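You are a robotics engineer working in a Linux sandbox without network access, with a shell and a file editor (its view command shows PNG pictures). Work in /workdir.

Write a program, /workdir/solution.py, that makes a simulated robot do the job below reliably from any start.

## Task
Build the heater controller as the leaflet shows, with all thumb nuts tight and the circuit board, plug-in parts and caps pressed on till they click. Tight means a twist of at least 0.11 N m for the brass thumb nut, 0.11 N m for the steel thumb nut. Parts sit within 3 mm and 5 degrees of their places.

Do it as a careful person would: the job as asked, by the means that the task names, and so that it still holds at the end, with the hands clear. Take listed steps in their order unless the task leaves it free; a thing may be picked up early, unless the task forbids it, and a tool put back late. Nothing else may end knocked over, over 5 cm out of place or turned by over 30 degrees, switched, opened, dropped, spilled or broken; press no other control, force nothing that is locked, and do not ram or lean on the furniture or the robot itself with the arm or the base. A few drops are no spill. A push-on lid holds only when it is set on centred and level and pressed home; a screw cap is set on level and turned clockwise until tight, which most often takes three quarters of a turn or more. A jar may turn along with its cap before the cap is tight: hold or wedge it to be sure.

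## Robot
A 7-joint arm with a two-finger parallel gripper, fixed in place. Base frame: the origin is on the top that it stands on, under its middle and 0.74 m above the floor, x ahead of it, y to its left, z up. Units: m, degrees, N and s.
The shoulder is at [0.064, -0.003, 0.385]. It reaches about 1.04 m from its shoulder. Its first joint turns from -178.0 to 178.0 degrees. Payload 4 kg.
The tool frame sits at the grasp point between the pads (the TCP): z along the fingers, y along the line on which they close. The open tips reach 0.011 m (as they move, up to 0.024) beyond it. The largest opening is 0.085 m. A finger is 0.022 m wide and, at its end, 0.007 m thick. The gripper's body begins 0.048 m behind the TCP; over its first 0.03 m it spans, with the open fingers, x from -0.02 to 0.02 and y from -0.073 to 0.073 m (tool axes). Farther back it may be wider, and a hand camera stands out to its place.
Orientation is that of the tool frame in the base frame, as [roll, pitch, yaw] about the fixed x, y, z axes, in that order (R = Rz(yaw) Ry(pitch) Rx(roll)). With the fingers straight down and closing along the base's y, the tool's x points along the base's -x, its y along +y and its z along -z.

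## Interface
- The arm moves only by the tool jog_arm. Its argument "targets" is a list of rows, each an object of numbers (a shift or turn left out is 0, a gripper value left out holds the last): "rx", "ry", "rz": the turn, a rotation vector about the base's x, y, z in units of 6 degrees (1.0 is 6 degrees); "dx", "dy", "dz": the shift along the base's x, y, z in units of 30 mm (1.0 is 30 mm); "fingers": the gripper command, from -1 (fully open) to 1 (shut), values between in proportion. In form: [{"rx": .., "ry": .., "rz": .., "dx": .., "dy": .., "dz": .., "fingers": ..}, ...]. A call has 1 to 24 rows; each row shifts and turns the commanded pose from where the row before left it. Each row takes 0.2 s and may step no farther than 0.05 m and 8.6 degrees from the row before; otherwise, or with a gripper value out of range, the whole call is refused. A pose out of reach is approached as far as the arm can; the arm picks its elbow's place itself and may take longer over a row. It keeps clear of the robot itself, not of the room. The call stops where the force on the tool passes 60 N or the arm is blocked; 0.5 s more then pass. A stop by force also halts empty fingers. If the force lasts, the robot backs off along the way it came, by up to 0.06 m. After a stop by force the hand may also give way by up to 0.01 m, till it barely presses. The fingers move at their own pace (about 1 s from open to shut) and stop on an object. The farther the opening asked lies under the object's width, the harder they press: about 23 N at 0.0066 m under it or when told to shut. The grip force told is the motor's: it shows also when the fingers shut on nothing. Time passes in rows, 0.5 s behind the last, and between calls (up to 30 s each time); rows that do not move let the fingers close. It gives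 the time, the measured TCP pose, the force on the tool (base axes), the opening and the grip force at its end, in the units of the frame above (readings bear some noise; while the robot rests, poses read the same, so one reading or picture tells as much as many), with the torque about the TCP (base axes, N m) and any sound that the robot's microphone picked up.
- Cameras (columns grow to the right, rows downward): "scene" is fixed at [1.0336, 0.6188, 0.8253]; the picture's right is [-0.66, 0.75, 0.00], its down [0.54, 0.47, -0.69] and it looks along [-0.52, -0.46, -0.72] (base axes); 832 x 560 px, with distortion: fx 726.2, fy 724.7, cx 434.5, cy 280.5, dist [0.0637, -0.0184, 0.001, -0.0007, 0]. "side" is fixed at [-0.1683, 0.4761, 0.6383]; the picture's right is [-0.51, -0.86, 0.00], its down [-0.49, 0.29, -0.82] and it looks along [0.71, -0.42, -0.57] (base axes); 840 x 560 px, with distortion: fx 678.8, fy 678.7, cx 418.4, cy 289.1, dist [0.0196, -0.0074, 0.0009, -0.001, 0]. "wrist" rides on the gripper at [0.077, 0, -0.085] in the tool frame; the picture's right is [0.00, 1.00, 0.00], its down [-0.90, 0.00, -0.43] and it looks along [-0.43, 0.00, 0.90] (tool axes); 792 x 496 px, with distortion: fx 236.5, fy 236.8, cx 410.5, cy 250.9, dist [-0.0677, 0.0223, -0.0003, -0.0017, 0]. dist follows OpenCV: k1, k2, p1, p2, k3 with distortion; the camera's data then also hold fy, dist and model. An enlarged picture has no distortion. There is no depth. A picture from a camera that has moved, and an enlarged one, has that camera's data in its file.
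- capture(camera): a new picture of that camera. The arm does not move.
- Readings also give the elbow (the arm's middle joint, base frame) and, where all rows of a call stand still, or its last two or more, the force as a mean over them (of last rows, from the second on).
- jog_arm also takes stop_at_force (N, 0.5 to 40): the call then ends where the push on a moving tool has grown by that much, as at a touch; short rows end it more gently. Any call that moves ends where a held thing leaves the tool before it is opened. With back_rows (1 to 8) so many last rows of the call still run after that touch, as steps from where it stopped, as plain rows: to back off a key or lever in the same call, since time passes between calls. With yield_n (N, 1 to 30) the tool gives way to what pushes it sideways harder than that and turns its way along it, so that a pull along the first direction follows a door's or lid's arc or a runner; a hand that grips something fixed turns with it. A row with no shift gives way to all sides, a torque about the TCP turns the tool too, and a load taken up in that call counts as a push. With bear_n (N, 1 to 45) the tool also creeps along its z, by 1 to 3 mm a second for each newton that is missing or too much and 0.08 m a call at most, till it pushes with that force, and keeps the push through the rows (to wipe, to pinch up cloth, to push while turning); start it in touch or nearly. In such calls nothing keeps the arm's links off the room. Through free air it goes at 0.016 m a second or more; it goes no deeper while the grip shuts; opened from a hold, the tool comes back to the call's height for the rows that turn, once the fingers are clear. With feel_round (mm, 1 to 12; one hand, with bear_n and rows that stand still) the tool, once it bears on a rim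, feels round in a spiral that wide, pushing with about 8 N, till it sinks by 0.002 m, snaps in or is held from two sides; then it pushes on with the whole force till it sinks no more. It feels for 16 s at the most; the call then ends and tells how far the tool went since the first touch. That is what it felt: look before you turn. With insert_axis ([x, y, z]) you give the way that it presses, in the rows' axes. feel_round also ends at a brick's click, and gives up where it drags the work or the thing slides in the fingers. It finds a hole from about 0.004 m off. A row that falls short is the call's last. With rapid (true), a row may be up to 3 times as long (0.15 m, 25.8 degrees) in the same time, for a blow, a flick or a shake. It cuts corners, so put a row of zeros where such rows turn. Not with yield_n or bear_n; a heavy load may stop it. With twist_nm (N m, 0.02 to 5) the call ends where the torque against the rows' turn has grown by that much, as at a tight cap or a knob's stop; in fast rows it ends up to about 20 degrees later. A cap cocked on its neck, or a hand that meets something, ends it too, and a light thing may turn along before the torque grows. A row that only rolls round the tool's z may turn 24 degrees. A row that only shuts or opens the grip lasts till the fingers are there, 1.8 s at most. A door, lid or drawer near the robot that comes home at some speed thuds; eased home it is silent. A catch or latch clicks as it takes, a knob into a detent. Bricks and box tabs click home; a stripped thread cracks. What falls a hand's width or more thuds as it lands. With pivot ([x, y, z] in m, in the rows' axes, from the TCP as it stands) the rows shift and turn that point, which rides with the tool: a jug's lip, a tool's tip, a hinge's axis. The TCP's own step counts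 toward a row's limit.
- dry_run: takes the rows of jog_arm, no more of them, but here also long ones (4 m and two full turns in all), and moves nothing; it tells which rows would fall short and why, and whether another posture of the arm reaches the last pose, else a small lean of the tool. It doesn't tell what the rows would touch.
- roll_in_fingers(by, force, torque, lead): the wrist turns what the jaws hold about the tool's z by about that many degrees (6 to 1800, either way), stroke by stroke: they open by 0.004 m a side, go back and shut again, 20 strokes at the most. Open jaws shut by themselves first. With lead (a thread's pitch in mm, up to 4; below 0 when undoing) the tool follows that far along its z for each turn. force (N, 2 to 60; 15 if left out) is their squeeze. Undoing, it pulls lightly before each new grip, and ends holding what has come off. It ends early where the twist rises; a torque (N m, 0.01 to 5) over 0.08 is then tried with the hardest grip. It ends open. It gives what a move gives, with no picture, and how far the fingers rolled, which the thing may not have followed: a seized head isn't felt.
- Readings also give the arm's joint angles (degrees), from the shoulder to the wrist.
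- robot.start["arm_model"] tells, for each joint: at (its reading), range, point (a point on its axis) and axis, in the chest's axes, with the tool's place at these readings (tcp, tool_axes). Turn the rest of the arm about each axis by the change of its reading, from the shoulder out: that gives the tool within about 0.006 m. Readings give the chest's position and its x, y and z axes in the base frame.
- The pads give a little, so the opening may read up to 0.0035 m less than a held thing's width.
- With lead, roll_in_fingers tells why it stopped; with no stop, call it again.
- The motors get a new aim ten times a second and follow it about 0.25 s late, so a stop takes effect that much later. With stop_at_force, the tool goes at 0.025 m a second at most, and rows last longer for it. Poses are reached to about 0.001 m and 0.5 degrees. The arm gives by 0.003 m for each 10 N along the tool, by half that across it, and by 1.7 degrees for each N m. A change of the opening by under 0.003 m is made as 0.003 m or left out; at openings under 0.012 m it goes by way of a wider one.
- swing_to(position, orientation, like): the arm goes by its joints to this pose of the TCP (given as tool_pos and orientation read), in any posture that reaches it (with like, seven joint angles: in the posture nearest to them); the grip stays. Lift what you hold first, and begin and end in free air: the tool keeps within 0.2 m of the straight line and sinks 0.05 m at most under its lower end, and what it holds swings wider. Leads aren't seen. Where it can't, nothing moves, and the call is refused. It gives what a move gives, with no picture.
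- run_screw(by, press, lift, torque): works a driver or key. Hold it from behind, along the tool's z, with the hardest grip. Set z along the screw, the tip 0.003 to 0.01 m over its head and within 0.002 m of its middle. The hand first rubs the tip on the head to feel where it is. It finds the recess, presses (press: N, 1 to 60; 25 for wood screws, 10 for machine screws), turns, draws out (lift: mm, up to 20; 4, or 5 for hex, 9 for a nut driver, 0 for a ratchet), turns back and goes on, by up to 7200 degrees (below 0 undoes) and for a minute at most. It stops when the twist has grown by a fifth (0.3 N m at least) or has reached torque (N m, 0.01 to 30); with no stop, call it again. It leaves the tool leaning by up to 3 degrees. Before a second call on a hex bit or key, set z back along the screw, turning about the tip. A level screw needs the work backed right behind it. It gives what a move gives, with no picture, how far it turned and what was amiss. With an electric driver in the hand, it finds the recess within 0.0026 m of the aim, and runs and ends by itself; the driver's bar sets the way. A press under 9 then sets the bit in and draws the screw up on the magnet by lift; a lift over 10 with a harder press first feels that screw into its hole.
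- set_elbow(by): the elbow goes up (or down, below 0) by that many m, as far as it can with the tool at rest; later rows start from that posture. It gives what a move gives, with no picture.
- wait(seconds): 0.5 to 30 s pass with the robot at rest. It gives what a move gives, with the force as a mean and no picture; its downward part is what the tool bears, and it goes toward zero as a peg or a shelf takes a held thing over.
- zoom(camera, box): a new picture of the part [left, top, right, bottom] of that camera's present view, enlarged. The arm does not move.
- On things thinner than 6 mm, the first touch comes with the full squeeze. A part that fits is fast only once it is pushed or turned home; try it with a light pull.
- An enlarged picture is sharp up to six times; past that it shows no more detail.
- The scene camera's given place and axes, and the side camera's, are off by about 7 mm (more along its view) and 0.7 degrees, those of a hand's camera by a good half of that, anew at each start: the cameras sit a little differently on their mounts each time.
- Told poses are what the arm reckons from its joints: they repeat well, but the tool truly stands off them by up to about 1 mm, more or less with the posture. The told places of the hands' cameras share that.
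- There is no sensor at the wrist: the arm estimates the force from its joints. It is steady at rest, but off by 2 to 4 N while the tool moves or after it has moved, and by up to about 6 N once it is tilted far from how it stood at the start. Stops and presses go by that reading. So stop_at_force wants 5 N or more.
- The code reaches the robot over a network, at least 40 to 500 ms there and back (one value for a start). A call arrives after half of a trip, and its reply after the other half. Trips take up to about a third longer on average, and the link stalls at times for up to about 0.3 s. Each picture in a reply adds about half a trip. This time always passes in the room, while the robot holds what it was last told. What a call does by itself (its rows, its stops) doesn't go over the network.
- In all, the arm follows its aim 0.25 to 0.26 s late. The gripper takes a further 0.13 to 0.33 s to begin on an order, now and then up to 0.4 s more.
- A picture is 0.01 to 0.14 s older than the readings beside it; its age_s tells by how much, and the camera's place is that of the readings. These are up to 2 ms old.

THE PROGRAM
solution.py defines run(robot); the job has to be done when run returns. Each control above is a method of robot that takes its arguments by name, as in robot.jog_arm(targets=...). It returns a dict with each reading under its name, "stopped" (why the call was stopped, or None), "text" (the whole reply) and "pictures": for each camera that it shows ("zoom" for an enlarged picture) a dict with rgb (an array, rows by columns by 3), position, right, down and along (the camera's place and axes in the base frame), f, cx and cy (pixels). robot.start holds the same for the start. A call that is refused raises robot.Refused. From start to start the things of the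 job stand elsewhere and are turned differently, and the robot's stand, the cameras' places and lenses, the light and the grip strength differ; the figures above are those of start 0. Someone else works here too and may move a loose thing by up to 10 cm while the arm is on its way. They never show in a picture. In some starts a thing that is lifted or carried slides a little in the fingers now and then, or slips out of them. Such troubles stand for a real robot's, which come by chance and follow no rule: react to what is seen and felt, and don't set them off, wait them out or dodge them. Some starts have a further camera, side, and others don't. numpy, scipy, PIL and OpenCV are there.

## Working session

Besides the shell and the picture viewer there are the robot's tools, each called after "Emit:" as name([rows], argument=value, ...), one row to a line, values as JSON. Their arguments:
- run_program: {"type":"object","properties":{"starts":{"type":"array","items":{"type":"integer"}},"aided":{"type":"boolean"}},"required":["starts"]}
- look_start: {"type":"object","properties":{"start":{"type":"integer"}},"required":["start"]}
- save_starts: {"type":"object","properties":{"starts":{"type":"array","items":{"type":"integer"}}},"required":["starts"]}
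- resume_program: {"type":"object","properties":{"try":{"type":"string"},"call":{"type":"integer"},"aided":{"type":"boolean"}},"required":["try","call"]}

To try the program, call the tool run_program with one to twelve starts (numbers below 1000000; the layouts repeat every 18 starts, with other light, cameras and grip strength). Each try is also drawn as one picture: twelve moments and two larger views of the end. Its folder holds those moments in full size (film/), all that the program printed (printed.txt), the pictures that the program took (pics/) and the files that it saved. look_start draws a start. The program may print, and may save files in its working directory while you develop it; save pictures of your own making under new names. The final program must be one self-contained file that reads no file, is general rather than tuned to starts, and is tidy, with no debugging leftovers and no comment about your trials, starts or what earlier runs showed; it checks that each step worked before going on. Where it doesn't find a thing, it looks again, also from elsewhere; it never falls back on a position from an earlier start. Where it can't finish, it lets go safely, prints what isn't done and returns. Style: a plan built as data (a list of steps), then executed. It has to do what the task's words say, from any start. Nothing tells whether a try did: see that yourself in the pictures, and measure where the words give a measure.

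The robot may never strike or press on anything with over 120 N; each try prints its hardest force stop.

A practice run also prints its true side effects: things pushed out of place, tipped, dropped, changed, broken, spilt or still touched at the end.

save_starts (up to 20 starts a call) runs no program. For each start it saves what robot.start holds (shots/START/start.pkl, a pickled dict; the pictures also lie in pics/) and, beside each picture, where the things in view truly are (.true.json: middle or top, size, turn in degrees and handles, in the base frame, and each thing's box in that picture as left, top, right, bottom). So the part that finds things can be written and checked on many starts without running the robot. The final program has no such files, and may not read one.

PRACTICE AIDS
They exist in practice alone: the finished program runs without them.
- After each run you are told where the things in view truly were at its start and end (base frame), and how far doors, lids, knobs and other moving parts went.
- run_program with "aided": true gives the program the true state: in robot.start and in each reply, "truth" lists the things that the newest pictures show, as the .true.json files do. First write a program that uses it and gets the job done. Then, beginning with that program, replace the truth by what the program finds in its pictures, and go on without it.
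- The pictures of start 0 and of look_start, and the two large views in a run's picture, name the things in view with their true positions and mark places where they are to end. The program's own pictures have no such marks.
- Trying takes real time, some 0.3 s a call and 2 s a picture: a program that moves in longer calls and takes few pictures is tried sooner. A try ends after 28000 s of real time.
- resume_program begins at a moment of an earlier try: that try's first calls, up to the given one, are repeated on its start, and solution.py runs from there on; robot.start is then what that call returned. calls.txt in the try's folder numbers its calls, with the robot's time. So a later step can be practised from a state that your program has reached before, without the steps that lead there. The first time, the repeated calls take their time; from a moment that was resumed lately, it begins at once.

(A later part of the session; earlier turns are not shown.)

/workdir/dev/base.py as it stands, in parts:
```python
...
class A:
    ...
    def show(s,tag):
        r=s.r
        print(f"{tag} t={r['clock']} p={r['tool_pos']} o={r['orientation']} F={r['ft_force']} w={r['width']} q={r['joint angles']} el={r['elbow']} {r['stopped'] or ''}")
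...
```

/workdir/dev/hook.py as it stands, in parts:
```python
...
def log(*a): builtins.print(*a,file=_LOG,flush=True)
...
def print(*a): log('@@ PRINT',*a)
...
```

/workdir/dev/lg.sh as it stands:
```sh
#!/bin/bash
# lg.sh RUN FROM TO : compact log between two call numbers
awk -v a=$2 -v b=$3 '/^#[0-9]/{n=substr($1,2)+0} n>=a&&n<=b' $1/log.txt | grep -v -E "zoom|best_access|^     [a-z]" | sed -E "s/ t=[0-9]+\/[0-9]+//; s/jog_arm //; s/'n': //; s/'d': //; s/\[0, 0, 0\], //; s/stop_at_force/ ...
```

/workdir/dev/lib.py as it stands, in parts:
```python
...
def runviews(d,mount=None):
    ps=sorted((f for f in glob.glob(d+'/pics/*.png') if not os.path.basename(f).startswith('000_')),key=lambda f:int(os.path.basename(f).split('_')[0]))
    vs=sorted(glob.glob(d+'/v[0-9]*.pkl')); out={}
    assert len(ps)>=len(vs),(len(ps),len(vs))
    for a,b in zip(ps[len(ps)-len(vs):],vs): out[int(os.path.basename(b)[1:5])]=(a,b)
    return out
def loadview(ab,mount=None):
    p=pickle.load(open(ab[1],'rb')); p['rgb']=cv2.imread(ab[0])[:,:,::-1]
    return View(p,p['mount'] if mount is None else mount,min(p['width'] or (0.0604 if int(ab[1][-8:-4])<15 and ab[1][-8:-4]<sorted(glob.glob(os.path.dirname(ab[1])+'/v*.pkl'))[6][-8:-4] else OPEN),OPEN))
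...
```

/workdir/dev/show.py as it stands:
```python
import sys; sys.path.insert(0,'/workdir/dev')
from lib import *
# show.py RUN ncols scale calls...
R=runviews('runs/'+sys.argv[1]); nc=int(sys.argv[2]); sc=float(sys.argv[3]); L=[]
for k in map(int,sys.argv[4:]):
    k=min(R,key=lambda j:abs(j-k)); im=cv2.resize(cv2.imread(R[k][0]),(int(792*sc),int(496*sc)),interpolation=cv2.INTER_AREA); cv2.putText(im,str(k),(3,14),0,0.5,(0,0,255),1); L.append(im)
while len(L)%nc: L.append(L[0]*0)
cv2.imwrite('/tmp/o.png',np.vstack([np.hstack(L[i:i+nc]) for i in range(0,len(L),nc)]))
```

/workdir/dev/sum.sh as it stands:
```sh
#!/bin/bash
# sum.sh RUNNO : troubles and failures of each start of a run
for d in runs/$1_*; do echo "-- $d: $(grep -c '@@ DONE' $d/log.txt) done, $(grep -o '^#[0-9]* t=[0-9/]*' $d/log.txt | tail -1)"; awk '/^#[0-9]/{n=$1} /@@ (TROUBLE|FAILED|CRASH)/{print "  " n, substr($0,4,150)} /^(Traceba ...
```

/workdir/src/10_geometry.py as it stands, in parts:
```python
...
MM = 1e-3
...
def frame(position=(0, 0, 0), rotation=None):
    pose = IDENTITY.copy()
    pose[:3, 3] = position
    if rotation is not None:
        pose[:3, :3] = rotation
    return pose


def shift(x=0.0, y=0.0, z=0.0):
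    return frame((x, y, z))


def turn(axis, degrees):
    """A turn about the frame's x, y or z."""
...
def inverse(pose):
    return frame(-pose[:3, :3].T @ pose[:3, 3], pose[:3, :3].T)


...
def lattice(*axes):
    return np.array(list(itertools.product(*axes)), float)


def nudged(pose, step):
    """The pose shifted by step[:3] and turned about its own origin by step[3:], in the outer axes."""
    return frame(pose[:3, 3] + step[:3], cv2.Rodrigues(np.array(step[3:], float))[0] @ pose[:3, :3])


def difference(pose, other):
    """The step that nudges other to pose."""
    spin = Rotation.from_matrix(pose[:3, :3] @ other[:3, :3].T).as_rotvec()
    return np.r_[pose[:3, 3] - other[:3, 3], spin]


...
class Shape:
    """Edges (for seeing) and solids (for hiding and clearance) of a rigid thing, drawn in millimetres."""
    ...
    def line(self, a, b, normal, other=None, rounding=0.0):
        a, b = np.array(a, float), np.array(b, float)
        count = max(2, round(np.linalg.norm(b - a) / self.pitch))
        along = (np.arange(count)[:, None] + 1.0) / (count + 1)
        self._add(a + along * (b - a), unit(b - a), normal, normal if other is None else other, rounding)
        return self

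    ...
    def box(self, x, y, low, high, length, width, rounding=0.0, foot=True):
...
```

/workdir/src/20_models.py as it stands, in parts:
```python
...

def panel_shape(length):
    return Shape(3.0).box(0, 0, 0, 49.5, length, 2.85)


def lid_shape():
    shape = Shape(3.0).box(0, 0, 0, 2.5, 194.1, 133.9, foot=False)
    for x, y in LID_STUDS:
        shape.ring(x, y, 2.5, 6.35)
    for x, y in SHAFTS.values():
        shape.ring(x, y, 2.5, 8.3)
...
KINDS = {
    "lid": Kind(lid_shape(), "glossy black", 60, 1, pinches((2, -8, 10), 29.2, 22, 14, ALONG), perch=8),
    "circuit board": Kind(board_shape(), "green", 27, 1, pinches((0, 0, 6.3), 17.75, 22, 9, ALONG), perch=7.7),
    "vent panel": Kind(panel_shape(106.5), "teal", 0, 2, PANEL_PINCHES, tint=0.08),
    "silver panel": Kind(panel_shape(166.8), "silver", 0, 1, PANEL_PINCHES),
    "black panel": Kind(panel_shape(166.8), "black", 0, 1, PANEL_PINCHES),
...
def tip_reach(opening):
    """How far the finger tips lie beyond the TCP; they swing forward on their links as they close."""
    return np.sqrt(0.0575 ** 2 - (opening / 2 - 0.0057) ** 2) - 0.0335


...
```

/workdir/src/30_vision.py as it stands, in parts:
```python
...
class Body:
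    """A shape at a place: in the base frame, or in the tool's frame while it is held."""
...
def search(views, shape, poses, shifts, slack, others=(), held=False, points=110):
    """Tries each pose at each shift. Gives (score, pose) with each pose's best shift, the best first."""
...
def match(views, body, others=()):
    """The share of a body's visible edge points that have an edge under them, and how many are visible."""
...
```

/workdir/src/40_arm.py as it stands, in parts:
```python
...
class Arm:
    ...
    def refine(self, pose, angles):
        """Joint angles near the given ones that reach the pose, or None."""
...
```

View /tmp/o.png

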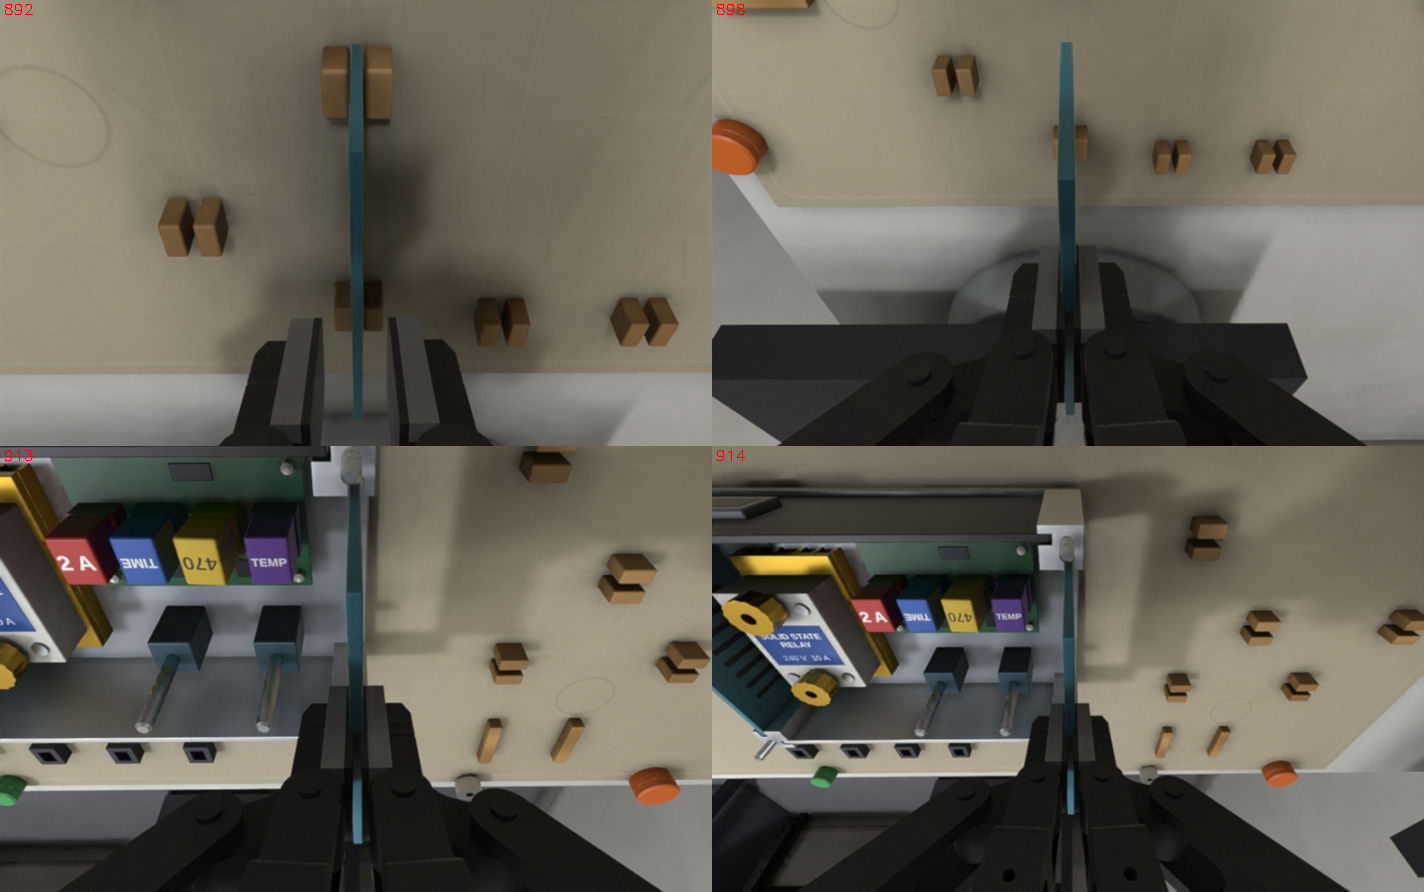

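```bash
cd /workdir; dev/sum.sh 011; dev/lg.sh runs/011_start11 716 830 170 | grep -v "fit\[align" | awk '/fit\[see/{c++; if(c%3) next} {print}' | grep -v "^   height" | head -110
```

```text
-- runs/011_start0: 12 done, #1237 t=2304/1512
  #124 TROUBLE brass nut the brass nut was not gripped
  #399 TROUBLE yellow plug the arm was stopped on its way (the held thing left the tool; the commanded pose is now the measured one)
  #658 TROUBLE black panel the black panel does not sit right
  #733 TROUBLE vent panel the vent panel does not sit right
  #769 TROUBLE vent panel the vent panel does not sit right
  #799 TROUBLE vent panel the vent panel does not sit right
  #813 TROUBLE vent panel the vent panel has slipped out
  #857 TROUBLE vent panel the vent panel does not sit right
  #962 TROUBLE vent panel the vent panel does not go in
  #1014 TROUBLE vent panel the vent panel does not go in
  #1069 TROUBLE vent panel the vent panel does not go in
  #1127 TROUBLE vent panel the vent panel does not go in
  #1176 TROUBLE vent panel the vent panel does not go in
  #1234 TROUBLE vent panel the vent panel does not go in
  #1236 FAILED vent panel [7.16 -0.14 45.96 | -179.85 1.40 -0.00] 382s
-- runs/011_start11: 12 done, #1065 t=2222/1250
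  #621 TROUBLE vent panel the vent panel does not sit right
  #648 TROUBLE vent panel the vent panel does not sit right
  #681 TROUBLE vent panel the vent panel does not sit right
  #717 TROUBLE vent panel the vent panel does not sit right
  #747 TROUBLE vent panel the vent panel does not sit right
  #816 TROUBLE vent panel the vent panel does not sit right
  #873 TROUBLE vent panel the vent panel was not found
  #922 TROUBLE vent panel the vent panel was not found
  #965 TROUBLE vent panel the vent panel was not found
  #1014 TROUBLE vent panel the vent panel was not found
  #1063 TROUBLE vent panel the vent panel was not found
  #1064 FAILED vent panel None 232s
-- runs/011_start4: 15 done, #1145 t=3153/1767
  #105 TROUBLE brass nut the brass nut is no longer where it was
  #670 TROUBLE vent panel the vent panel does not sit right
  #706 TROUBLE vent panel the vent panel does not sit right
  #742 TROUBLE vent panel the vent panel does not sit right
  #778 TROUBLE vent panel the vent panel does not sit right
  #971 TROUBLE steel nut the steel nut does not sit right
  #988 TROUBLE steel nut the arm was stopped on its way (the held thing left the tool; the commanded pose is now the measured one)
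  #1006 TROUBLE steel nut the steel nut was not gripped
  #1023 TROUBLE steel nut the steel nut is no longer where it was
  #1050 TROUBLE steel nut there is no way to take the steel nut
  #1143 TROUBLE steel nut the steel nut was not found
  #1144 FAILED steel nut None 382s
#716 {4, [3.92, 0.69, 44.82]} -> [88.6  5.2 99.6] F=[0.7, -0.7, 1.0] w=14.8
   fit[check] body 0.79 moved [0.09 -0.07 -0.07 | 0.05 0.26 -0.08] at [89.86 -0.27 4.99 | -0.05 -0.26 -90.17]
== check vent panel RAISED Trouble the vent panel does not sit right
@@ PRINT Trouble: the vent panel does not sit right.
@@ TROUBLE vent panel the vent panel does not sit right
#718 {2, [0.0, 0.0, 30.0]} -> [ 88.7   5.7 129.5] F=[-0.2, -0.8, -0.5] w=14.8
#719 {1, w: 85.0} -> [ 88.8   5.7 129.6] F=[0.2, -2.3, 1.2] w=85.1
#720 swing_to {err: 0.1} -> [ 86.5  23.5 132.8] F=[-2.4, -0.8, 1.9] w=85.1
#722 swing_to {err: 0.4} -> [ 70.5 -16.3 132.8] F=[-0.5, 0.0, 1.3] w=85.1
   fit[inspect] vent panel 0.67 moved [-0.01 4.57 1.51 | 6.00 -0.11 0.05] at [85.65 -0.97 0.42 | -5.49 0.01 -90.08]
== inspect vent panel 3s True [85.65 -0.97 0.42 | -5.49 0.01 -90.08] lean 5
== best_grasp vent panel 1s cost 15.9 tilt 5 w 2.9 open 14.8 gcost 6.2 [-2.08 -0.00 56.25 | 180.00 5.00 180.00]
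#724 {1, w: 14.8} -> [ 70.5 -16.3 132.8] F=[-0.5, -0.1, 1.3] w=15.1
#725 swing_to {err: 0.3} -> [ 95.1   4.7 101.2] F=[-1.8, -0.1, 3.0] w=15.1
   fit[take] body 0.84 moved [-0.00 0.18 0.00 | -0.01 -0.00 -0.05] at [85.47 -0.97 0.42 | -5.48 0.01 -90.13]
#727 {3, [-2.02, 2.38, -22.81]} -> [92.8  2.7 77.4] F=[0.1, -1.1, 3.8] w=15.1
#728 {saf: 12, 5, [-1.92, 2.08, -21.82]} -> [91.   1.1 56.2] F=[-0.6, -1.3, 3.6] w=15.1
#729 {1, w: 0.0} -> [91.7  1.2 56.1] F=[-0.1, -2.0, 3.3] w=3.6
#730 {5, [0.0, 0.0, 20.0]} -> [90.5  0.4 75.9] F=[-2.2, 1.6, -12.6] w=5.3
#731 {4, [0.0, 0.0, 64.89]} -> [ 91.4   2.8 146.7] F=[-0.3, 0.7, 0.8] w=3.1
== take vent panel 8s
#733 swing_to {err: 0.8} -> [ 89.7  -0.7 148.9] F=[-0.5, -1.7, 1.5] w=2.8
#734 {2, [0.0, 0.0, -20.0]} -> [ 89.8  -0.7 128.8] F=[-0.3, -0.1, 2.0] w=2.8
#737 {3, [0.11, 0.07, -19.44]} -> [ 89.6  -0.7 109. ] F=[-1.7, -3.0, 2.3] w=2.8
   fit[see_held] vent panel 0.77 moved [0.80 0.10 0.00 | -0.04 0.72 -0.06] at [4.64 0.05 55.97 | 179.76 -3.48 179.22]
   fit[see_held] body 0.79 moved [1.79 0.07 -1.27 | 0.04 1.99 0.08] at [3.63 0.02 65.70 | 179.69 -4.75 179.37]
#740 {3, [2.74, -0.4, 9.66]} -> [ 89.7   1.8 118.4] F=[-0.2, -1.4, 0.2] w=2.8
   fit[see_held] vent panel 0.77 moved [0.03 0.08 -0.00 | -0.07 0.04 0.03] at [3.81 0.10 65.46 | 179.77 -4.88 179.38]
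== align vent panel 5s
#743 {saf: 7, 14, [0.0, 0.0, -55.84]} -> [90.3  1.7 78.2] F=[-1.3, -0.4, 2.1] w=2.8 stopped in row 12: TOUCH
#744 {saf: 15, 5, [0.0, 0.0, -17.64]} -> [89.9  0.8 65.9] F=[0.0, -2.7, 4.6] w=3.1 stopped in row 5: TOUCH
#745 {1, w: 14.8} -> [89.8  2.1 65.8] F=[-0.6, -1.8, 3.5] w=14.8
#746 {4, [3.69, 0.54, 44.85]} -> [ 89.9   5.3 110.5] F=[-2.2, -0.9, 2.4] w=14.8
   fit[check] body 0.85 moved [0.22 0.01 0.00 | -0.05 0.73 -0.46] at [90.18 0.82 5.50 | 0.04 -0.73 -90.34]
== check vent panel RAISED Trouble the vent panel does not sit right
@@ PRINT Trouble: the vent panel does not sit right.
@@ TROUBLE vent panel the vent panel does not sit right
#748 {2, [0.0, 0.0, 30.0]} -> [ 89.6   5.2 140.7] F=[0.5, -2.0, -0.7] w=14.8
#749 {1, w: 85.0} -> [ 89.5   5.5 140.7] F=[-0.5, -2.2, -0.8] w=85.1
#750 swing_to {err: 1.1} -> [ 87.1  23.9 134.2] F=[-1.7, -1.3, 1.5] w=85.1
#752 swing_to {err: 0.4} -> [ 71.2 -15.9 134.1] F=[-0.6, 0.0, 1.8] w=85.1
   fit[inspect] vent panel 0.79 moved [-0.00 -0.48 0.05 | -0.55 0.42 -0.81] at [91.24 -0.79 0.38 | 0.95 -0.23 -90.48]
== inspect vent panel 3s True [91.24 -0.79 0.38 | 0.95 -0.23 -90.48] lean 1
== best_grasp vent panel 1s cost 8.9 tilt 0 w 2.9 open 14.8 gcost 5.6 [-0.00 -0.00 56.34 | 180.00 0.00 180.00]
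#754 {1, w: 14.8} -> [ 71.1 -16.  133.9] F=[-1.1, -1.7, 2.1] w=14.3
#755 swing_to {err: 1.7} -> [ 89.5  -0.4 101.9] F=[0.3, -2.0, 1.8] w=14.3
   fit[take] body 0.88 moved [0.00 -0.04 0.01 | 0.00 -0.00 0.05] at [91.29 -0.79 0.39 | 0.94 -0.23 -90.43]
#757 {3, [-0.1, -0.43, -22.99]} -> [90.  -0.1 78.6] F=[-0.1, -1.0, 2.1] w=14.3
#758 {saf: 12, 5, [-0.1, -0.37, -22.0]} -> [90.4 -0.2 56.9] F=[-0.8, -0.9, 4.3] w=14.3
#759 {1, w: 0.0} -> [90.7 -0.3 56.9] F=[-1.4, -2.0, 2.6] w=2.8
#760 {5, [0.0, 0.0, 20.0]} -> [90.3 -0.2 76.8] F=[-1.6, -1.4, 0.0] w=2.8
#761 {4, [0.0, 0.0, 64.96]} -> [ 90.3  -0.7 141.6] F=[0.6, -1.1, -0.4] w=2.8
== take vent panel 7s
#763 {2, [0.0, 0.0, 20.0]} -> [ 91.3  -0.5 161.5] F=[-0.3, -1.5, 1.4] w=2.8
#764 swing_to {err: 0.7} -> [ 90.   -0.3 148.6] F=[-0.7, -1.2, 1.3] w=2.8
#765 {2, [0.0, 0.0, -20.0]} -> [ 90.2  -0.5 128.8] F=[-2.8, -1.7, 3.7] w=2.8
#768 {3, [0.11, 0.05, -19.54]} -> [ 90.1  -0.4 108.7] F=[-0.6, -2.0, 1.6] w=2.8
   fit[see_held] vent panel 0.79 moved [0.05 -0.01 -0.03 | 0.00 0.04 -0.00] at [0.22 -0.12 56.42 | 179.81 0.09 179.85]
#771 {1, [0.28, -0.15, 0.29]} -> [ 90.1  -0.3 109.1] F=[-0.6, -2.0, 1.6] w=2.8
== align vent panel 5s
#774 {saf: 7, 14, [0.0, 0.0, -55.74]} -> [90.6 -0.5 68.7] F=[-1.2, -0.4, 4.0] w=2.8 stopped in row 12: TOUCH
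#775 {saf: 15, 5, [0.0, 0.0, -17.31]} -> [90.9  0.7 56.7] F=[-3.1, -4.4, 14.9] w=3.1
#776 {2, [0.0, 0.0, 4.31]} -> [90.9  0.7 56.8] F=[-1.2, -3.9, 5.7] w=3.1
#777 {1, w: 14.8} -> [90.8  0.8 56.7] F=[-1.6, -1.1, 2.6] w=14.8
#778 {4, [-0.16, 0.31, 45.0]} -> [8.99e+01 1.00e-01 1.01e+02] F=[-0.3, -0.7, 0.9] w=14.8
   fit[check] body 0.72 moved [0.00 -0.00 0.25 | -0.01 0.02 0.16] at [91.34 0.81 -0.76 | 0.01 -0.03 -89.81]
== check vent panel 1s
@@ DONE vent panel [91.34 0.81 -0.76 | 0.01 -0.03 -89.81] 153s
#### STATE 779 begin vent panel
#780 {1, w: 85.0} -> [8.990e+01 1.000e-01 1.007e+02] F=[-0.3, -0.6, 0.8] w=85.1
#781 swing_to {err: 0.2} -> [-58.4  80.8 106.5] F=[-1.0, -2.5, 1.0] w=85.1
#782 swing_to {err: 0.7} -> [-229.7   86.4  127.4] F=[-0.7, -2.2, 3.2] w=85.1
#784 swing_to {err: 1.4} -> [-190.1   69.3  127.9] F=[-0.6, -1.0, 1.5] w=85.1
   fit[inspect] vent panel 0.60 moved [2.23 0.28 6.32 | -0.29 -0.90 0.04] at [-215.33 68.26 0.24 | -1.08 -0.38 0.09]
== inspect vent panel 4s True [-215.33 68.26 0.24 | -1.08 -0.38 0.09] lean 1
== best_grasp vent panel 0s cost 2.6 tilt 0 w 2.9 open 14.8 gcost 1.4 [2.00 0.00 48.84 | 180.00 0.00 0.00]
#786 {1, w: 14.8} -> [-190.1   69.3  127.8] F=[-0.6, -1.0, 1.5] w=14.3
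#787 swing_to {err: 2.5} -> [-213.3   70.1  113.5] F=[-2.0, -1.0, 2.6] w=14.3
#788 {2, [0.0, 0.0, -20.0]} -> [-214.2   69.8   93.6] F=[-0.6, -3.4, 5.0] w=14.3
   fit[take] body 0.47 moved [0.11 -0.74 -0.00 | -0.01 -0.02 0.40] at [-214.59 68.37 0.23 | -1.06 -0.39 0.49]
#790 {3, [-0.34, -0.88, -23.0]} -> [-212.5   69.1   70.2] F=[-0.8, -2.3, 3.0] w=14.3
#791 {saf: 12, 5, [-0.41, -0.16, -22.0]} -> [-212.8   69.6   48.7] F=[-0.9, -0.3, 5.8] w=14.3
#792 {1, w: 0.0} -> [-213.2   67.2   49.1] F=[-4.3, -1.6, 5.4] w=3.1
#793 {5, [0.0, 0.0, 20.0]} -> [-212.7   69.6   68.4] F=[0.2, 0.7, -0.5] w=2.8
#794 {4, [0.0, 0.0, 65.31]} -> [-212.9   69.3  134.3] F=[-3.2, -1.1, 2.4] w=2.8
== take vent panel 6s
#796 swing_to {err: 0.4} -> [-9.010e+01 -1.000e-01  1.413e+02] F=[-0.6, -0.5, 1.7] w=2.8
#797 {2, [0.0, 0.0, -20.0]} -> [-8.980e+01 -1.000e-01  1.213e+02] F=[-1.4, -2.2, 1.4] w=2.8
   fit[see_held] vent panel 0.71 moved [-0.18 -0.01 -0.01 | -0.00 -0.46 -0.01] at [-0.98 -0.05 48.83 | 179.82 -1.39 -0.17]
#800 {3, [0.46, 1.08, -19.54]} -> [-90.9  -0.3 101.6] F=[-1.1, -2.0, 1.5] w=2.8
#803 {1, [0.43, 0.08, 0.22]} -> [-91.9   0.6 101.7] F=[-2.9, -2.4, 0.3] w=2.8
#806 {1, [-0.51, -1.9, -0.04]} -> [-89.5   0.7 102.5] F=[-1.3, -0.4, 0.8] w=2.8
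   fit[see_held] vent panel 0.70 moved [-0.01 -0.00 0.00 | 0.01 -0.00 -0.01] at [-0.94 -0.05 48.83 | 179.87 -1.31 -0.19]
#809 {1, [-0.18, 0.93, -0.43]} -> [-90.4  -0.2 100.9] F=[-1.2, -0.5, 2.1] w=2.8
== align vent panel 8s
#812 {saf: 7, 14, [0.0, 0.0, -55.02]} -> [-90.6   0.9  49.6] F=[0.2, -0.3, 7.6] w=2.8
#813 {1, [0.0, 0.0, 2.13]} -> [-90.4   0.7  49.8] F=[0.2, 0.3, 6.7] w=2.8
#814 {1, w: 14.8} -> [-90.1   0.   48.9] F=[-0.2, -2.6, 1.5] w=14.8
#815 {4, [-0.9, -0.08, 44.99]} -> [-89.6  -0.7  94.4] F=[-1.2, -0.8, 1.3] w=14.8
   fit[check] body 0.29 moved [0.00 -0.15 -0.01 | 0.26 -0.00 -0.07] at [-90.67 1.78 -1.05 | 0.26 -0.00 89.97]
== check vent panel RAISED Trouble the vent panel does not sit right
@@ PRINT Trouble: the vent panel does not sit right.
@@ TROUBLE vent panel the vent panel does not sit right
#817 {2, [0.0, 0.0, 30.0]} -> [-90.4  -0.3 124.1] F=[-0.6, -0.9, 1.1] w=14.8
#818 {1, w: 85.0} -> [-90.3  -0.5 123.7] F=[-1.3, -2.6, 0.2] w=85.1
#819 swing_to {err: 1.2} -> [-103.4   22.2  134.7] F=[-2.5, -0.7, 0.6] w=85.1
#821 swing_to {err: 0.6} -> [-103.2  -20.5  134.9] F=[-1.3, -3.5, 2.6] w=85.1
   fit[inspect] vent panel 0.46 moved [0.01 1.46 0.39 | 2.51 -0.17 0.07] at [-92.31 0.86 1.10 | 2.59 0.12 90.12]
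== inspect vent panel 4s False [-92.31 0.86 1.10 | 2.59 0.12 90.12] lean 3
#823 {1, w: 85.0} -> [-103.2  -20.7  134.5] F=[-1.5, -3.5, 2.6] w=85.1
```

```bash
cd /workdir; dev/lg.sh runs/011_start0 806 830 170 | grep -v "fit\[align" | grep -v "^   height" | head -50; echo; dev/lg.sh runs/011_start0 390 420 170 | grep -v "fit\[align" | grep -v "^   height" | head -50; dev/lg.sh runs/011_start0 112 126 170 | head -30
```

```text
#806 {1, w: 14.8} -> [ 76.9 -23.4 129.2] F=[2.2, 1.7, -0.9] w=14.9
#807 swing_to {err: 2.3} -> [ 90.2  -2.  103.4] F=[1.0, 1.0, -0.1] w=14.9
   fit[take] body 0.83 moved [0.15 -0.00 -0.00 | -0.00 0.01 0.00] at [89.49 -1.45 0.67 | 0.30 -0.06 89.79]
#809 {3, [0.06, 0.04, -23.0]} -> [90.1 -1.3 80.1] F=[1.0, 2.2, 0.2] w=14.9
#810 {saf: 12, 5, [-0.1, 0.03, -22.0]} -> [89.9 -1.8 57.8] F=[1.7, 1.5, 0.5] w=14.9
#811 {1, w: 0.0} -> [89.6 -1.8 58.3] F=[1.9, 1.3, -0.1] w=2.6
#812 {5, [0.0, 0.0, 20.0]} -> [89.3 -1.4 78.3] F=[0.0, 1.1, -1.4] w=2.6
#813 {4, [0.0, 0.0, 64.38]} -> [ 90.   -2.1 136.1] F=[0.8, -0.1, -2.1] w=0.0 stopped in row 4: the held thing left the tool
== take vent panel RAISED Trouble the vent panel has slipped out
@@ PRINT Trouble: the vent panel has slipped out.
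@@ TROUBLE vent panel the vent panel has slipped out
#814 {2, [0.0, 0.0, 30.0]} -> [ 90.2  -2.2 166.9] F=[1.4, 1.7, -2.1] w=0.0
#815 {1, w: 85.0} -> [ 90.4  -2.2 166.6] F=[1.6, 1.6, -1.8] w=85.1
#816 swing_to {err: 0.7} -> [115.2  -1.9  98.7] F=[0.7, 1.7, 0.7] w=85.1
#818 swing_to {err: 0.4} -> [77.5 19.8 99. ] F=[1.8, 2.9, -1.7] w=85.1
   fit[inspect] vent panel 0.13 moved [-0.24 -0.02 -0.35 | -0.67 0.03 3.51] at [89.46 -1.75 -30.03 | 0.28 0.58 93.07]
== inspect vent panel 5s False [89.46 -1.75 -30.03 | 0.28 0.58 93.07] lean 1
#820 {1, w: 85.0} -> [77.4 19.8 98.9] F=[1.6, 2.8, -1.7] w=85.1
#821 swing_to {err: 0.5} -> [ 4.940e+01 -2.000e-01  2.364e+02] F=[-0.2, 0.6, -2.4] w=85.1
#823 {1, w: 85.0} -> [ 4.940e+01 -2.000e-01  2.362e+02] F=[0.1, 0.6, -2.3] w=85.1
#824 swing_to {err: 0.9} -> [116.    0.3 122. ] F=[-0.1, 1.2, -0.5] w=85.1
#826 swing_to {err: 0.4} -> [ 78.  -22.  122.5] F=[0.7, 1.3, 0.0] w=85.1
   fit[inspect] vent panel 0.48 moved [0.27 -0.00 1.68 | 0.14 -0.36 0.01] at [92.58 -0.01 -4.60 | -4.58 -0.05 89.51]
== inspect vent panel 4s True [92.58 -0.01 -4.60 | -4.58 -0.05 89.51] lean 5
== best_grasp vent panel 6s cost 21.5 tilt 0 w 2.9 open 14.8 gcost 13.1 [-0.00 -0.00 60.84 | 180.00 0.00 180.00]
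#828 {1, w: 14.8} -> [ 78.  -21.9 122.4] F=[0.6, 1.5, -0.1] w=14.5
#829 swing_to {err: 1.5} -> [ 84.2  -0.4 101.2] F=[1.4, 0.6, -1.9] w=14.5
   fit[take] body 0.64 moved [-1.09 0.01 -0.00 | -0.00 -0.09 0.07] at [91.49 -0.01 -4.60 | -4.67 -0.05 89.58]

#390 swing_to {err: 1.5} -> [ 17.9 163.5 111.8] F=[1.1, 1.5, -0.8] w=30.0
#391 swing_to {err: 1.5} -> [ -3.3 155.7  53.6] F=[1.8, 4.3, 0.0] w=30.0
   fit[take] body 0.92 moved [-0.29 0.44 -0.02 | -0.01 -0.02 -0.02] at [-14.63 96.98 0.89 | 72.20 89.29 152.26]
#393 {3, [-3.25, -15.47, -16.36]} -> [ -7.2 140.5  37.1] F=[0.6, 3.1, 0.9] w=30.0
#394 {saf: 12, 5, [-2.84, -15.23, -15.62]} -> [ -9.1 125.1  21.7] F=[0.3, 4.1, 2.0] w=30.0
#395 {1, w: 0.0} -> [ -9.9 125.8  21.3] F=[0.2, 3.9, 1.9] w=18.2
#396 {5, [0.0, 0.0, 20.0]} -> [ -9.6 125.8  41.6] F=[1.3, 2.4, -1.3] w=18.2
#397 {4, [0.0, 0.0, 71.06]} -> [-10.  125.4 113.3] F=[0.9, 4.4, -1.6] w=18.2
   fit[see_held] yellow plug 0.88 moved [0.64 -0.24 0.03 | -0.26 -0.24 -0.23] at [6.94 -0.24 35.07 | -179.63 -44.76 179.51]
== take yellow plug 9s
#399 swing_to {err: 120.1} -> [-20.5 134.8  94.4] F=[1.8, 1.3, -0.6] w=0.0 the held thing left the tool
== set_down yellow plug RAISED Trouble the arm was stopped on its way (the held thing left the tool; the commanded pose is now the measured one)
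@@ PRINT Trouble: the arm was stopped on its way (the held thing left the tool; the commanded pose is now the measured one).
@@ TROUBLE yellow plug the arm was stopped on its way (the held thing left the tool; the commanded pose is now the measured one)
#400 {2, [0.0, 0.0, 30.0]} -> [-21.3 135.5 123.9] F=[2.5, 2.1, -1.8] w=0.0
#401 {1, w: 85.0} -> [-21.1 135.7 124.1] F=[2.0, 2.1, -2.0] w=85.1
#402 swing_to {err: 1.4} -> [ -4.2 134.9  82.3] F=[0.2, 1.2, -1.0] w=85.1
#404 swing_to {err: 0.2} -> [-26.7 139.5  82.2] F=[0.5, 0.7, -0.1] w=85.1
   fit[inspect] yellow plug 0.00 moved [0.00 0.00 0.00 | -0.00 0.00 -0.00] at [-10.06 122.92 -5.38 | 2.04 59.83 134.10]
== inspect yellow plug 7s False [-36.31 158.37 19.55 | -137.91 -12.56 -124.94] lean 136
#406 {1, w: 85.0} -> [-26.7 139.5  82.1] F=[0.5, 0.6, -0.1] w=85.1
#407 swing_to {err: 0.4} -> [-56.9 120.2 235.5] F=[3.0, 2.2, -0.6] w=85.1
#409 {1, w: 85.0} -> [-57.  120.1 236.3] F=[2.1, 0.7, -0.2] w=85.1
#410 swing_to {err: 0.9} -> [-22.5 161.9  86.8] F=[2.5, 3.2, 0.8] w=85.1
#412 swing_to {err: 0.3} -> [-45.3 165.   86.5] F=[1.1, 0.5, -0.4] w=85.1
   fit[inspect] yellow plug 0.93 moved [0.20 -0.14 0.61 | -2.20 -1.92 -0.79] at [-34.35 155.85 17.86 | -179.67 -0.03 128.17]
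== inspect yellow plug 4s True [-34.35 155.85 17.86 | -179.67 -0.03 128.17] lean 180
== best_grasp yellow plug 0s cost inf
== best_grasp yellow plug 3s cost inf
== best_grasp yellow plug 3s cost 84.5 tilt 140 w 13.9 open 25.9 gcost 22.4 [0.00 17.42 -4.87 | 0.00 -40.00 90.00]
#414 {1, w: 25.9} -> [-45.3 165.1  86.4] F=[1.1, 0.8, -0.4] w=26.1
#415 swing_to {err: 0.4} -> [ 21.5 194.  131.4] F=[0.5, 1.2, -1.5] w=26.1
#416 swing_to {err: 0.4} -> [ 39.  199.9 123.2] F=[1.4, 1.7, -0.5] w=26.1
#417 swing_to {err: 0.7} -> [  2.1 184.8  56.5] F=[1.4, 3.7, 1.0] w=26.1
   fit[take] body 0.90 moved [0.20 0.06 -0.06 | 0.02 -0.01 -0.26] at [-34.15 155.90 17.79 | -179.69 -0.03 127.91]
#419 {3, [-11.41, -9.26, -17.59]} -> [ -9.1 175.5  39.7] F=[0.0, 2.2, 0.8] w=26.1
#420 {saf: 12, 5, [-11.22, -8.74, -16.79]} -> [-19.1 166.8  22.7] F=[1.9, 2.8, 0.7] w=26.1
#112 swing_to {err: 0.8} -> [-32.8 171.5 129.2] F=[3.0, -0.4, -0.6] w=85.1
#113 swing_to {err: 1.3} -> [-217.9  233.3   62.3] F=[2.8, 1.8, -1.3] w=85.1
#115 swing_to {err: 0.6} -> [-243.1  218.6   68.8] F=[0.6, 0.9, 0.6] w=85.1
   fit[inspect] brass nut 0.75 moved [1.11 -0.08 0.95 | -0.76 -1.50 8.94] at [-240.74 210.33 -16.97 | -1.03 0.09 8.57]
== inspect brass nut 5s True [-240.68 210.33 -16.97 | -1.02 0.21 16.32] lean 1
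== best_grasp brass nut 1s cost 35.2 tilt 0 w 18.0 open 25.0 gcost 7.5 [0.00 -0.00 28.21 | 180.00 0.00 -105.00]
#117 {1, w: 25.0} -> [-242.9  218.6   68.7] F=[0.1, 0.7, 0.1] w=24.8
#118 swing_to {err: 8.7} -> [-176.9  237.5   60. ] F=[1.2, -0.1, -1.1] w=24.8
#119 swing_to {err: 1.3} -> [-240.8  211.6   56. ] F=[2.1, 0.8, -0.7] w=24.8
   fit[take] body 0.85 moved [-0.13 0.20 0.01 | 0.06 -0.01 -0.11] at [-240.81 210.52 -16.96 | -0.96 0.18 16.21]
#121 {3, [-0.09, -0.27, -22.99]} -> [-241.1  210.9   32.6] F=[1.9, -0.7, 0.0] w=24.8
#122 {saf: 12, 5, [0.05, -0.37, -22.0]} -> [-240.7  210.4   15.3] F=[1.2, 0.5, 1.7] w=24.8 stopped in row 5: TOUCH
#123 {1, w: 25.0} -> [-240.7  210.4   15.3] F=[1.0, 0.2, 1.2] w=25.1
#124 {4, [-0.18, 0.78, 44.99]} -> [-240.3  212.1   60.3] F=[1.5, 2.4, -1.2] w=24.8
== take brass nut RAISED Trouble the brass nut was not gripped
@@ PRINT Trouble: the brass nut was not gripped.
@@ TROUBLE brass nut the brass nut was not gripped
#125 {2, [0.0, 0.0, 30.0]} -> [-241.1  211.4   90.2] F=[1.6, -0.2, -0.6] w=24.8
#126 {1, w: 85.0} -> [-241.1  211.4   89.8] F=[1.2, -0.6, -0.3] w=84.8
```

```bash
cd /workdir
python3 - <<'E'
s=open('src/20_models.py').read()
s=s.replace('''def panel_shape(length):
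    return Shape(3.0).box(0, 0, 0, 49.5, length, 2.85)
''','''def panel_shape(length):
    """A held panel shows edge-on, so its four corners are drawn densely."""
    shape = Shape(3.0).box(0, 0, 0, 49.5, length, 2.85)
    shape.pitch = 0.3
    for i, k in itertools.product((-1, 1), (-1, 1)):
        x, z = i * length / 2, 24.75 * (1 + k)
        shape.line((x, -1, z), (x, 1, z), (i, 0, 0), (0, 0, k))
    return shape
''')
open('src/20_models.py','w').write(s)
E
cat > dev/t_held.py <<'E'
import sys; sys.path.insert(0,'/workdir/dev')
from lib import *
import re,warnings; warnings.simplefilter('ignore')
def parse(t):
    v=[float(x) for x in t.replace('|',' ').split()]; return v
def fd(e): return f"[{' '.join('%.2f'%x for x in e[:3]*1e3)} | {' '.join('%.1f'%x for x in np.degrees(e[3:]))}]"
for run in sys.argv[1:]:
    d='runs/'+run; R=runviews(d); L=open(d+'/log.txt').read().split('\n'); n=0
    for i,l in enumerate(L):
        m=re.match(r'#(\d+) ',l)
        if m: n=int(m.group(1))
        m=re.match(r'   fit\[see_held\] (\w+ ?\w*) ([\d.]+) moved \[(.*)\] at \[(.*)\]',l)
        if m and m.group(1)!='body' and any(x.startswith('== take') for x in L[i+1:i+7]) and n in R:
            name=m.group(1); mv=np.array(parse(m.group(3))); at=parse(m.group(4))
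            after=frame(np.array(at[:3])*MM,Rotation.from_euler('xyz',at[3:],degrees=True).as_matrix())
            before=nudged(after,-np.r_[mv[:3]*MM,np.radians(mv[3:])])
            view=loadview(R[n]); shape=KINDS[name].shape; t=time.time()
            firm=np.r_[np.array([1.0, 0.2, 0.15]) * MM, np.radians([0.5, 2.0, 0.5])]
            b=Body(shape,before,True); s0=refine([view],b,firm,[],0.002)
            pivot = shift(z=tip_reach(0.02) - 0.006)
            turned = [pivot @ turn("y", angle) @ inverse(pivot) @ before for angle in range(-40, 41, 2)]
            shifts = lattice(np.arange(-12, 13), [0], np.arange(-14, 15)) * MM
            starts = [b.pose,before] + [pose for _, pose in search([view], shape, turned, shifts, MM, held=True)[:4]]
            bs=[Body(shape,p,True) for p in starts]; sc=[refine([view],x,firm*(2,1,20,2,2,2),[],0.0015) for x in bs]; k=int(np.argmax(sc))
            print(n,name[:11].ljust(11),f'{s0:.2f}',fd(difference(b.pose,before)[[0,1,2,4]][[0,1,2,3]]),f'| loose0 {sc[0]:.2f}',fd(difference(bs[0].pose,before)[[0,1,2,4]]),f'| best{k} {sc[k]:.2f}',fd(difference(bs[k].pose,before)[[0,1,2,4]]) if k else '')
E
export OMP_NUM_THREADS=1 OPENBLAS_NUM_THREADS=1; python3 dev/t_held.py 011_start0 011_start4 | cut -c1-150
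```

```text
46 heat sink   0.91 [0.02 -0.14 0.06 | -0.8] | loose0 0.88 [-0.03 -0.14 0.12 | -0.8] | best3 0.89 [0.15 -0.14 -0.01 | -0.9]
67 heat sink   0.95 [-0.26 -0.01 -0.04 | -0.2] | loose0 0.95 [-0.25 -0.01 -0.06 | -0.2] | best0 0.95 
97 relay       0.83 [-0.49 0.01 -0.03 | -0.9] | loose0 0.85 [-0.51 0.03 -0.08 | -1.0] | best0 0.85 
141 brass nut   0.69 [-0.43 0.08 0.01 | -0.7] | loose0 0.71 [-0.80 0.09 0.43 | -1.0] | best2 0.74 [-0.91 0.08 0.55 | -1.1]
162 brass nut   0.72 [-0.82 0.09 -0.01 | -0.9] | loose0 0.65 [-1.22 0.17 0.32 | -1.6] | best3 0.73 [-1.71 0.07 0.87 | -2.1]
197 brass nut   0.69 [-0.29 -0.05 0.03 | -1.4] | loose0 0.67 [-0.88 -0.05 0.65 | -2.5] | best1 0.68 [-0.84 -0.06 0.61 | -2.4]
239 circuit boa 0.85 [-0.14 0.03 -0.00 | -0.2] | loose0 0.85 [-0.13 0.03 -0.01 | -0.2] | best0 0.85 
275 red plug    0.79 [-0.17 0.03 -0.00 | -0.7] | loose0 0.80 [-0.45 0.04 0.26 | -1.1] | best4 0.81 [-4.12 -0.14 3.71 | -6.0]
298 red plug    0.88 [0.55 -0.20 0.01 | -0.2] | loose0 0.88 [0.58 -0.21 -0.05 | -0.3] | best0 0.88 
337 blue plug   0.81 [0.78 0.02 0.01 | 0.0] | loose0 0.81 [0.82 0.02 -0.04 | 0.1] | best3 0.86 [0.43 0.01 0.52 | -0.2]
358 blue plug   0.85 [0.49 -0.20 0.04 | 1.9] | loose0 0.84 [0.28 -0.19 0.48 | 2.5] | best3 0.88 [0.23 0.15 0.56 | 2.5]
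398 yellow plug 0.88 [0.65 -0.24 0.03 | -0.2] | loose0 0.86 [0.53 -0.22 0.22 | -0.2] | best0 0.86 
424 yellow plug 0.79 [0.06 0.06 -0.05 | -0.8] | loose0 0.79 [0.43 0.08 -0.68 | -0.1] | best0 0.79 
454 yellow plug 0.77 [0.24 0.01 -0.02 | -0.1] | loose0 0.74 [0.55 0.01 -0.45 | 0.2] | best4 0.78 [-2.01 0.12 4.50 | 2.9]
475 yellow plug 0.78 [0.50 0.00 -0.01 | 0.7] | loose0 0.78 [0.60 0.00 -0.19 | 0.5] | best3 0.87 [1.80 0.35 -5.01 | -8.4]
495 yellow plug 0.81 [-0.17 -0.00 -0.00 | 0.1] | loose0 0.81 [-0.17 -0.00 -0.00 | 0.1] | best0 0.81 
535 purple plug 0.79 [0.25 0.52 0.02 | -0.3] | loose0 0.83 [0.30 0.24 -0.08 | -0.3] | best2 0.88 [-3.43 -0.12 7.25 | 5.4]
559 purple plug 0.88 [0.38 -0.18 0.01 | 0.2] | loose0 0.88 [0.45 -0.18 -0.11 | 0.1] | best0 0.88 
605 silver pane 0.79 [-0.26 -0.01 0.05 | -0.3] | loose0 0.79 [-0.30 0.03 0.28 | -0.3] | best2 0.81 [-6.57 -0.02 11.93 | -6.3]
638 black panel 0.70 [0.32 0.07 0.03 | 0.4] | loose0 0.70 [0.29 0.13 0.21 | 0.4] | best1 0.71 [0.29 0.08 0.21 | 0.4]
674 black panel 0.88 [0.26 -0.01 0.00 | -0.1] | loose0 0.88 [0.73 -0.01 0.31 | 0.4] | best0 0.88 
712 vent panel  0.75 [0.09 -0.08 0.01 | -0.1] | loose0 0.85 [-1.14 -0.08 1.40 | -0.7] | best1 0.87 [-1.14 -0.11 1.40 | -0.7]
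748 vent panel  0.86 [-0.41 -0.04 0.06 | -0.1] | loose0 0.86 [-0.57 -0.07 0.32 | -0.2] | best0 0.86 
784 vent panel  0.85 [-0.75 -0.03 0.04 | -0.2] | loose0 0.85 [-0.86 -0.05 0.21 | -0.2] | best0 0.85 
836 vent panel  0.67 [0.25 0.02 -0.00 | 0.3] | loose0 0.71 [0.64 0.04 -2.68 | 0.1] | best2 0.84 [1.01 0.02 -5.27 | -0.2]
872 vent panel  0.91 [-0.92 0.03 -0.06 | 0.0] | loose0 0.91 [-0.84 0.06 -0.21 | 0.1] | best0 0.91 
898 vent panel  0.81 [-0.35 -0.02 0.03 | -0.3] | loose0 0.81 [-0.39 -0.03 0.11 | -0.3] | best0 0.81 
45 heat sink   0.96 [0.41 0.01 0.06 | -0.1] | loose0 0.95 [0.38 0.01 0.10 | -0.2] | best0 0.95 
75 relay       0.90 [-0.47 0.01 0.09 | -0.3] | loose0 0.90 [-0.54 0.04 0.18 | -0.4] | best0 0.90 
125 brass nut   0.68 [-1.31 0.13 0.03 | 2.6] | loose0 0.70 [-2.09 0.20 1.12 | 3.3] | best0 0.70 
151 brass nut   0.71 [0.64 0.10 0.00 | -0.3] | loose0 0.84 [-1.05 0.20 2.22 | -0.5] | best1 0.85 [-1.10 0.16 2.29 | -0.5]
173 brass nut   0.76 [-0.24 0.15 -0.01 | -0.5] | loose0 0.70 [-0.27 0.15 0.02 | -0.7] | best4 0.73 [-0.09 0.10 -0.20 | -0.4]
207 brass nut   0.68 [-0.80 0.03 -0.03 | -0.4] | loose0 0.77 [-2.42 0.03 2.29 | -0.5] | best0 0.77 
229 brass nut   0.70 [0.11 0.18 0.02 | -1.4] | loose0 0.73 [-0.57 0.17 0.85 | -2.0] | best0 0.73 
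267 circuit boa 0.86 [-0.47 -0.02 -0.04 | -0.1] | loose0 0.87 [-0.44 -0.03 -0.08 | -0.0] | best0 0.87 
297 red plug    0.87 [-0.13 0.04 0.00 | 0.6] | loose0 0.88 [-0.15 0.02 0.00 | 1.2] | best0 0.88 
319 red plug    0.68 [0.21 -0.01 0.01 | 5.0] | loose0 0.73 [-1.47 -0.05 2.26 | 3.5] | best4 0.86 [-3.84 -0.09 6.44 | 5.1]
343 red plug    0.82 [-0.08 -0.05 -0.00 | -0.4] | loose0 0.82 [-0.07 -0.07 -0.02 | -0.4] | best0 0.82 
377 blue plug   0.83 [0.01 0.03 -0.03 | -0.7] | loose0 0.83 [0.89 0.03 -1.01 | 0.2] | best0 0.83 
401 blue plug   0.80 [-0.18 0.00 -0.01 | 1.0] | loose0 0.78 [-0.17 -0.05 -0.02 | 1.0] | best1 0.80 [-0.15 0.00 -0.06 | 0.9]
433 yellow plug 0.86 [0.75 0.07 0.04 | -0.3] | loose0 0.86 [0.62 0.10 0.28 | -0.1] | best0 0.86 
455 yellow plug 0.78 [-0.11 0.02 -0.03 | 0.5] | loose0 0.78 [0.17 0.01 -0.34 | 0.8] | best2 0.82 [8.89 0.02 8.23 | 30.8]
479 yellow plug 0.80 [-0.45 -0.01 -0.00 | 0.7] | loose0 0.80 [-0.48 -0.00 0.06 | 0.8] | best4 0.81 [0.87 0.00 -5.10 | -8.6]
510 purple plug 0.82 [-0.14 -0.30 -0.01 | 0.5] | loose0 0.83 [-0.21 -0.49 0.09 | 0.5] | best2 0.86 [-1.91 -0.39 3.44 | 3.0]
531 purple plug 0.87 [0.05 -0.20 0.03 | -0.0] | loose0 0.88 [-0.03 -0.19 0.20 | 0.2] | best0 0.88 
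577 silver pane 0.70 [-0.50 -0.05 0.02 | -0.0] | loose0 0.71 [-0.52 -0.08 0.12 | -0.1] | best1 0.72 [-0.52 -0.05 0.12 | -0.1]
612 black panel 0.73 [-0.78 -0.01 0.04 | -0.3] | loose0 0.74 [-0.88 -0.03 0.39 | -0.4] | best2 0.76 [-0.89 0.01 -0.37 | 0.2]
648 vent panel  0.89 [-0.32 0.00 0.08 | -0.1] | loose0 0.89 [-0.55 0.01 0.50 | -0.1] | best0 0.89 
685 vent panel  0.65 [0.34 -0.11 0.04 | -0.0] | loose0 0.72 [0.14 -0.19 1.19 | 0.0] | best0 0.72 
721 vent panel  0.70 [-0.26 -0.06 0.08 | 0.1] | loose0 0.75 [-0.48 -0.09 0.66 | -0.0] | best1 0.77 [-0.48 -0.04 0.66 | -0.0]
757 vent panel  0.78 [-0.89 -0.07 0.02 | -0.0] | loose0 0.78 [-0.98 -0.13 0.12 | -0.1] | best0 0.78 
793 vent panel  0.62 [0.66 -0.10 0.03 | -0.0] | loose0 0.72 [0.47 -0.16 1.25 | 0.1] | best1 0.73 [0.47 -0.07 1.25 | 0.1]
838 vent panel  0.77 [-1.11 0.02 0.06 | -0.4] | loose0 0.86 [-1.44 0.04 0.49 | -0.6] | best0 0.86 
874 lid         0.87 [-0.64 -0.03 -0.03 | -0.0] | loose0 0.87 [-0.64 -0.03 -0.04 | -0.0] | best0 0.87 
916 steel nut   0.78 [0.20 0.13 0.01 | -0.9] | loose0 0.76 [-0.07 0.13 0.32 | -1.1] | best3 0.80 [0.10 0.09 0.15 | -0.9]
955 steel nut   0.80 [0.40 0.08 0.02 | -1.4] | loose0 0.76 [-0.06 0.08 0.55 | -1.7] | best0 0.76 
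986 steel nut   0.66 [0.48 -0.24 -0.00 | 0.9] | loose0 0.65 [0.53 -0.10 0.01 | 1.4] | best5 0.65 [-0.07 0.00 0.92 | 1.9]
```

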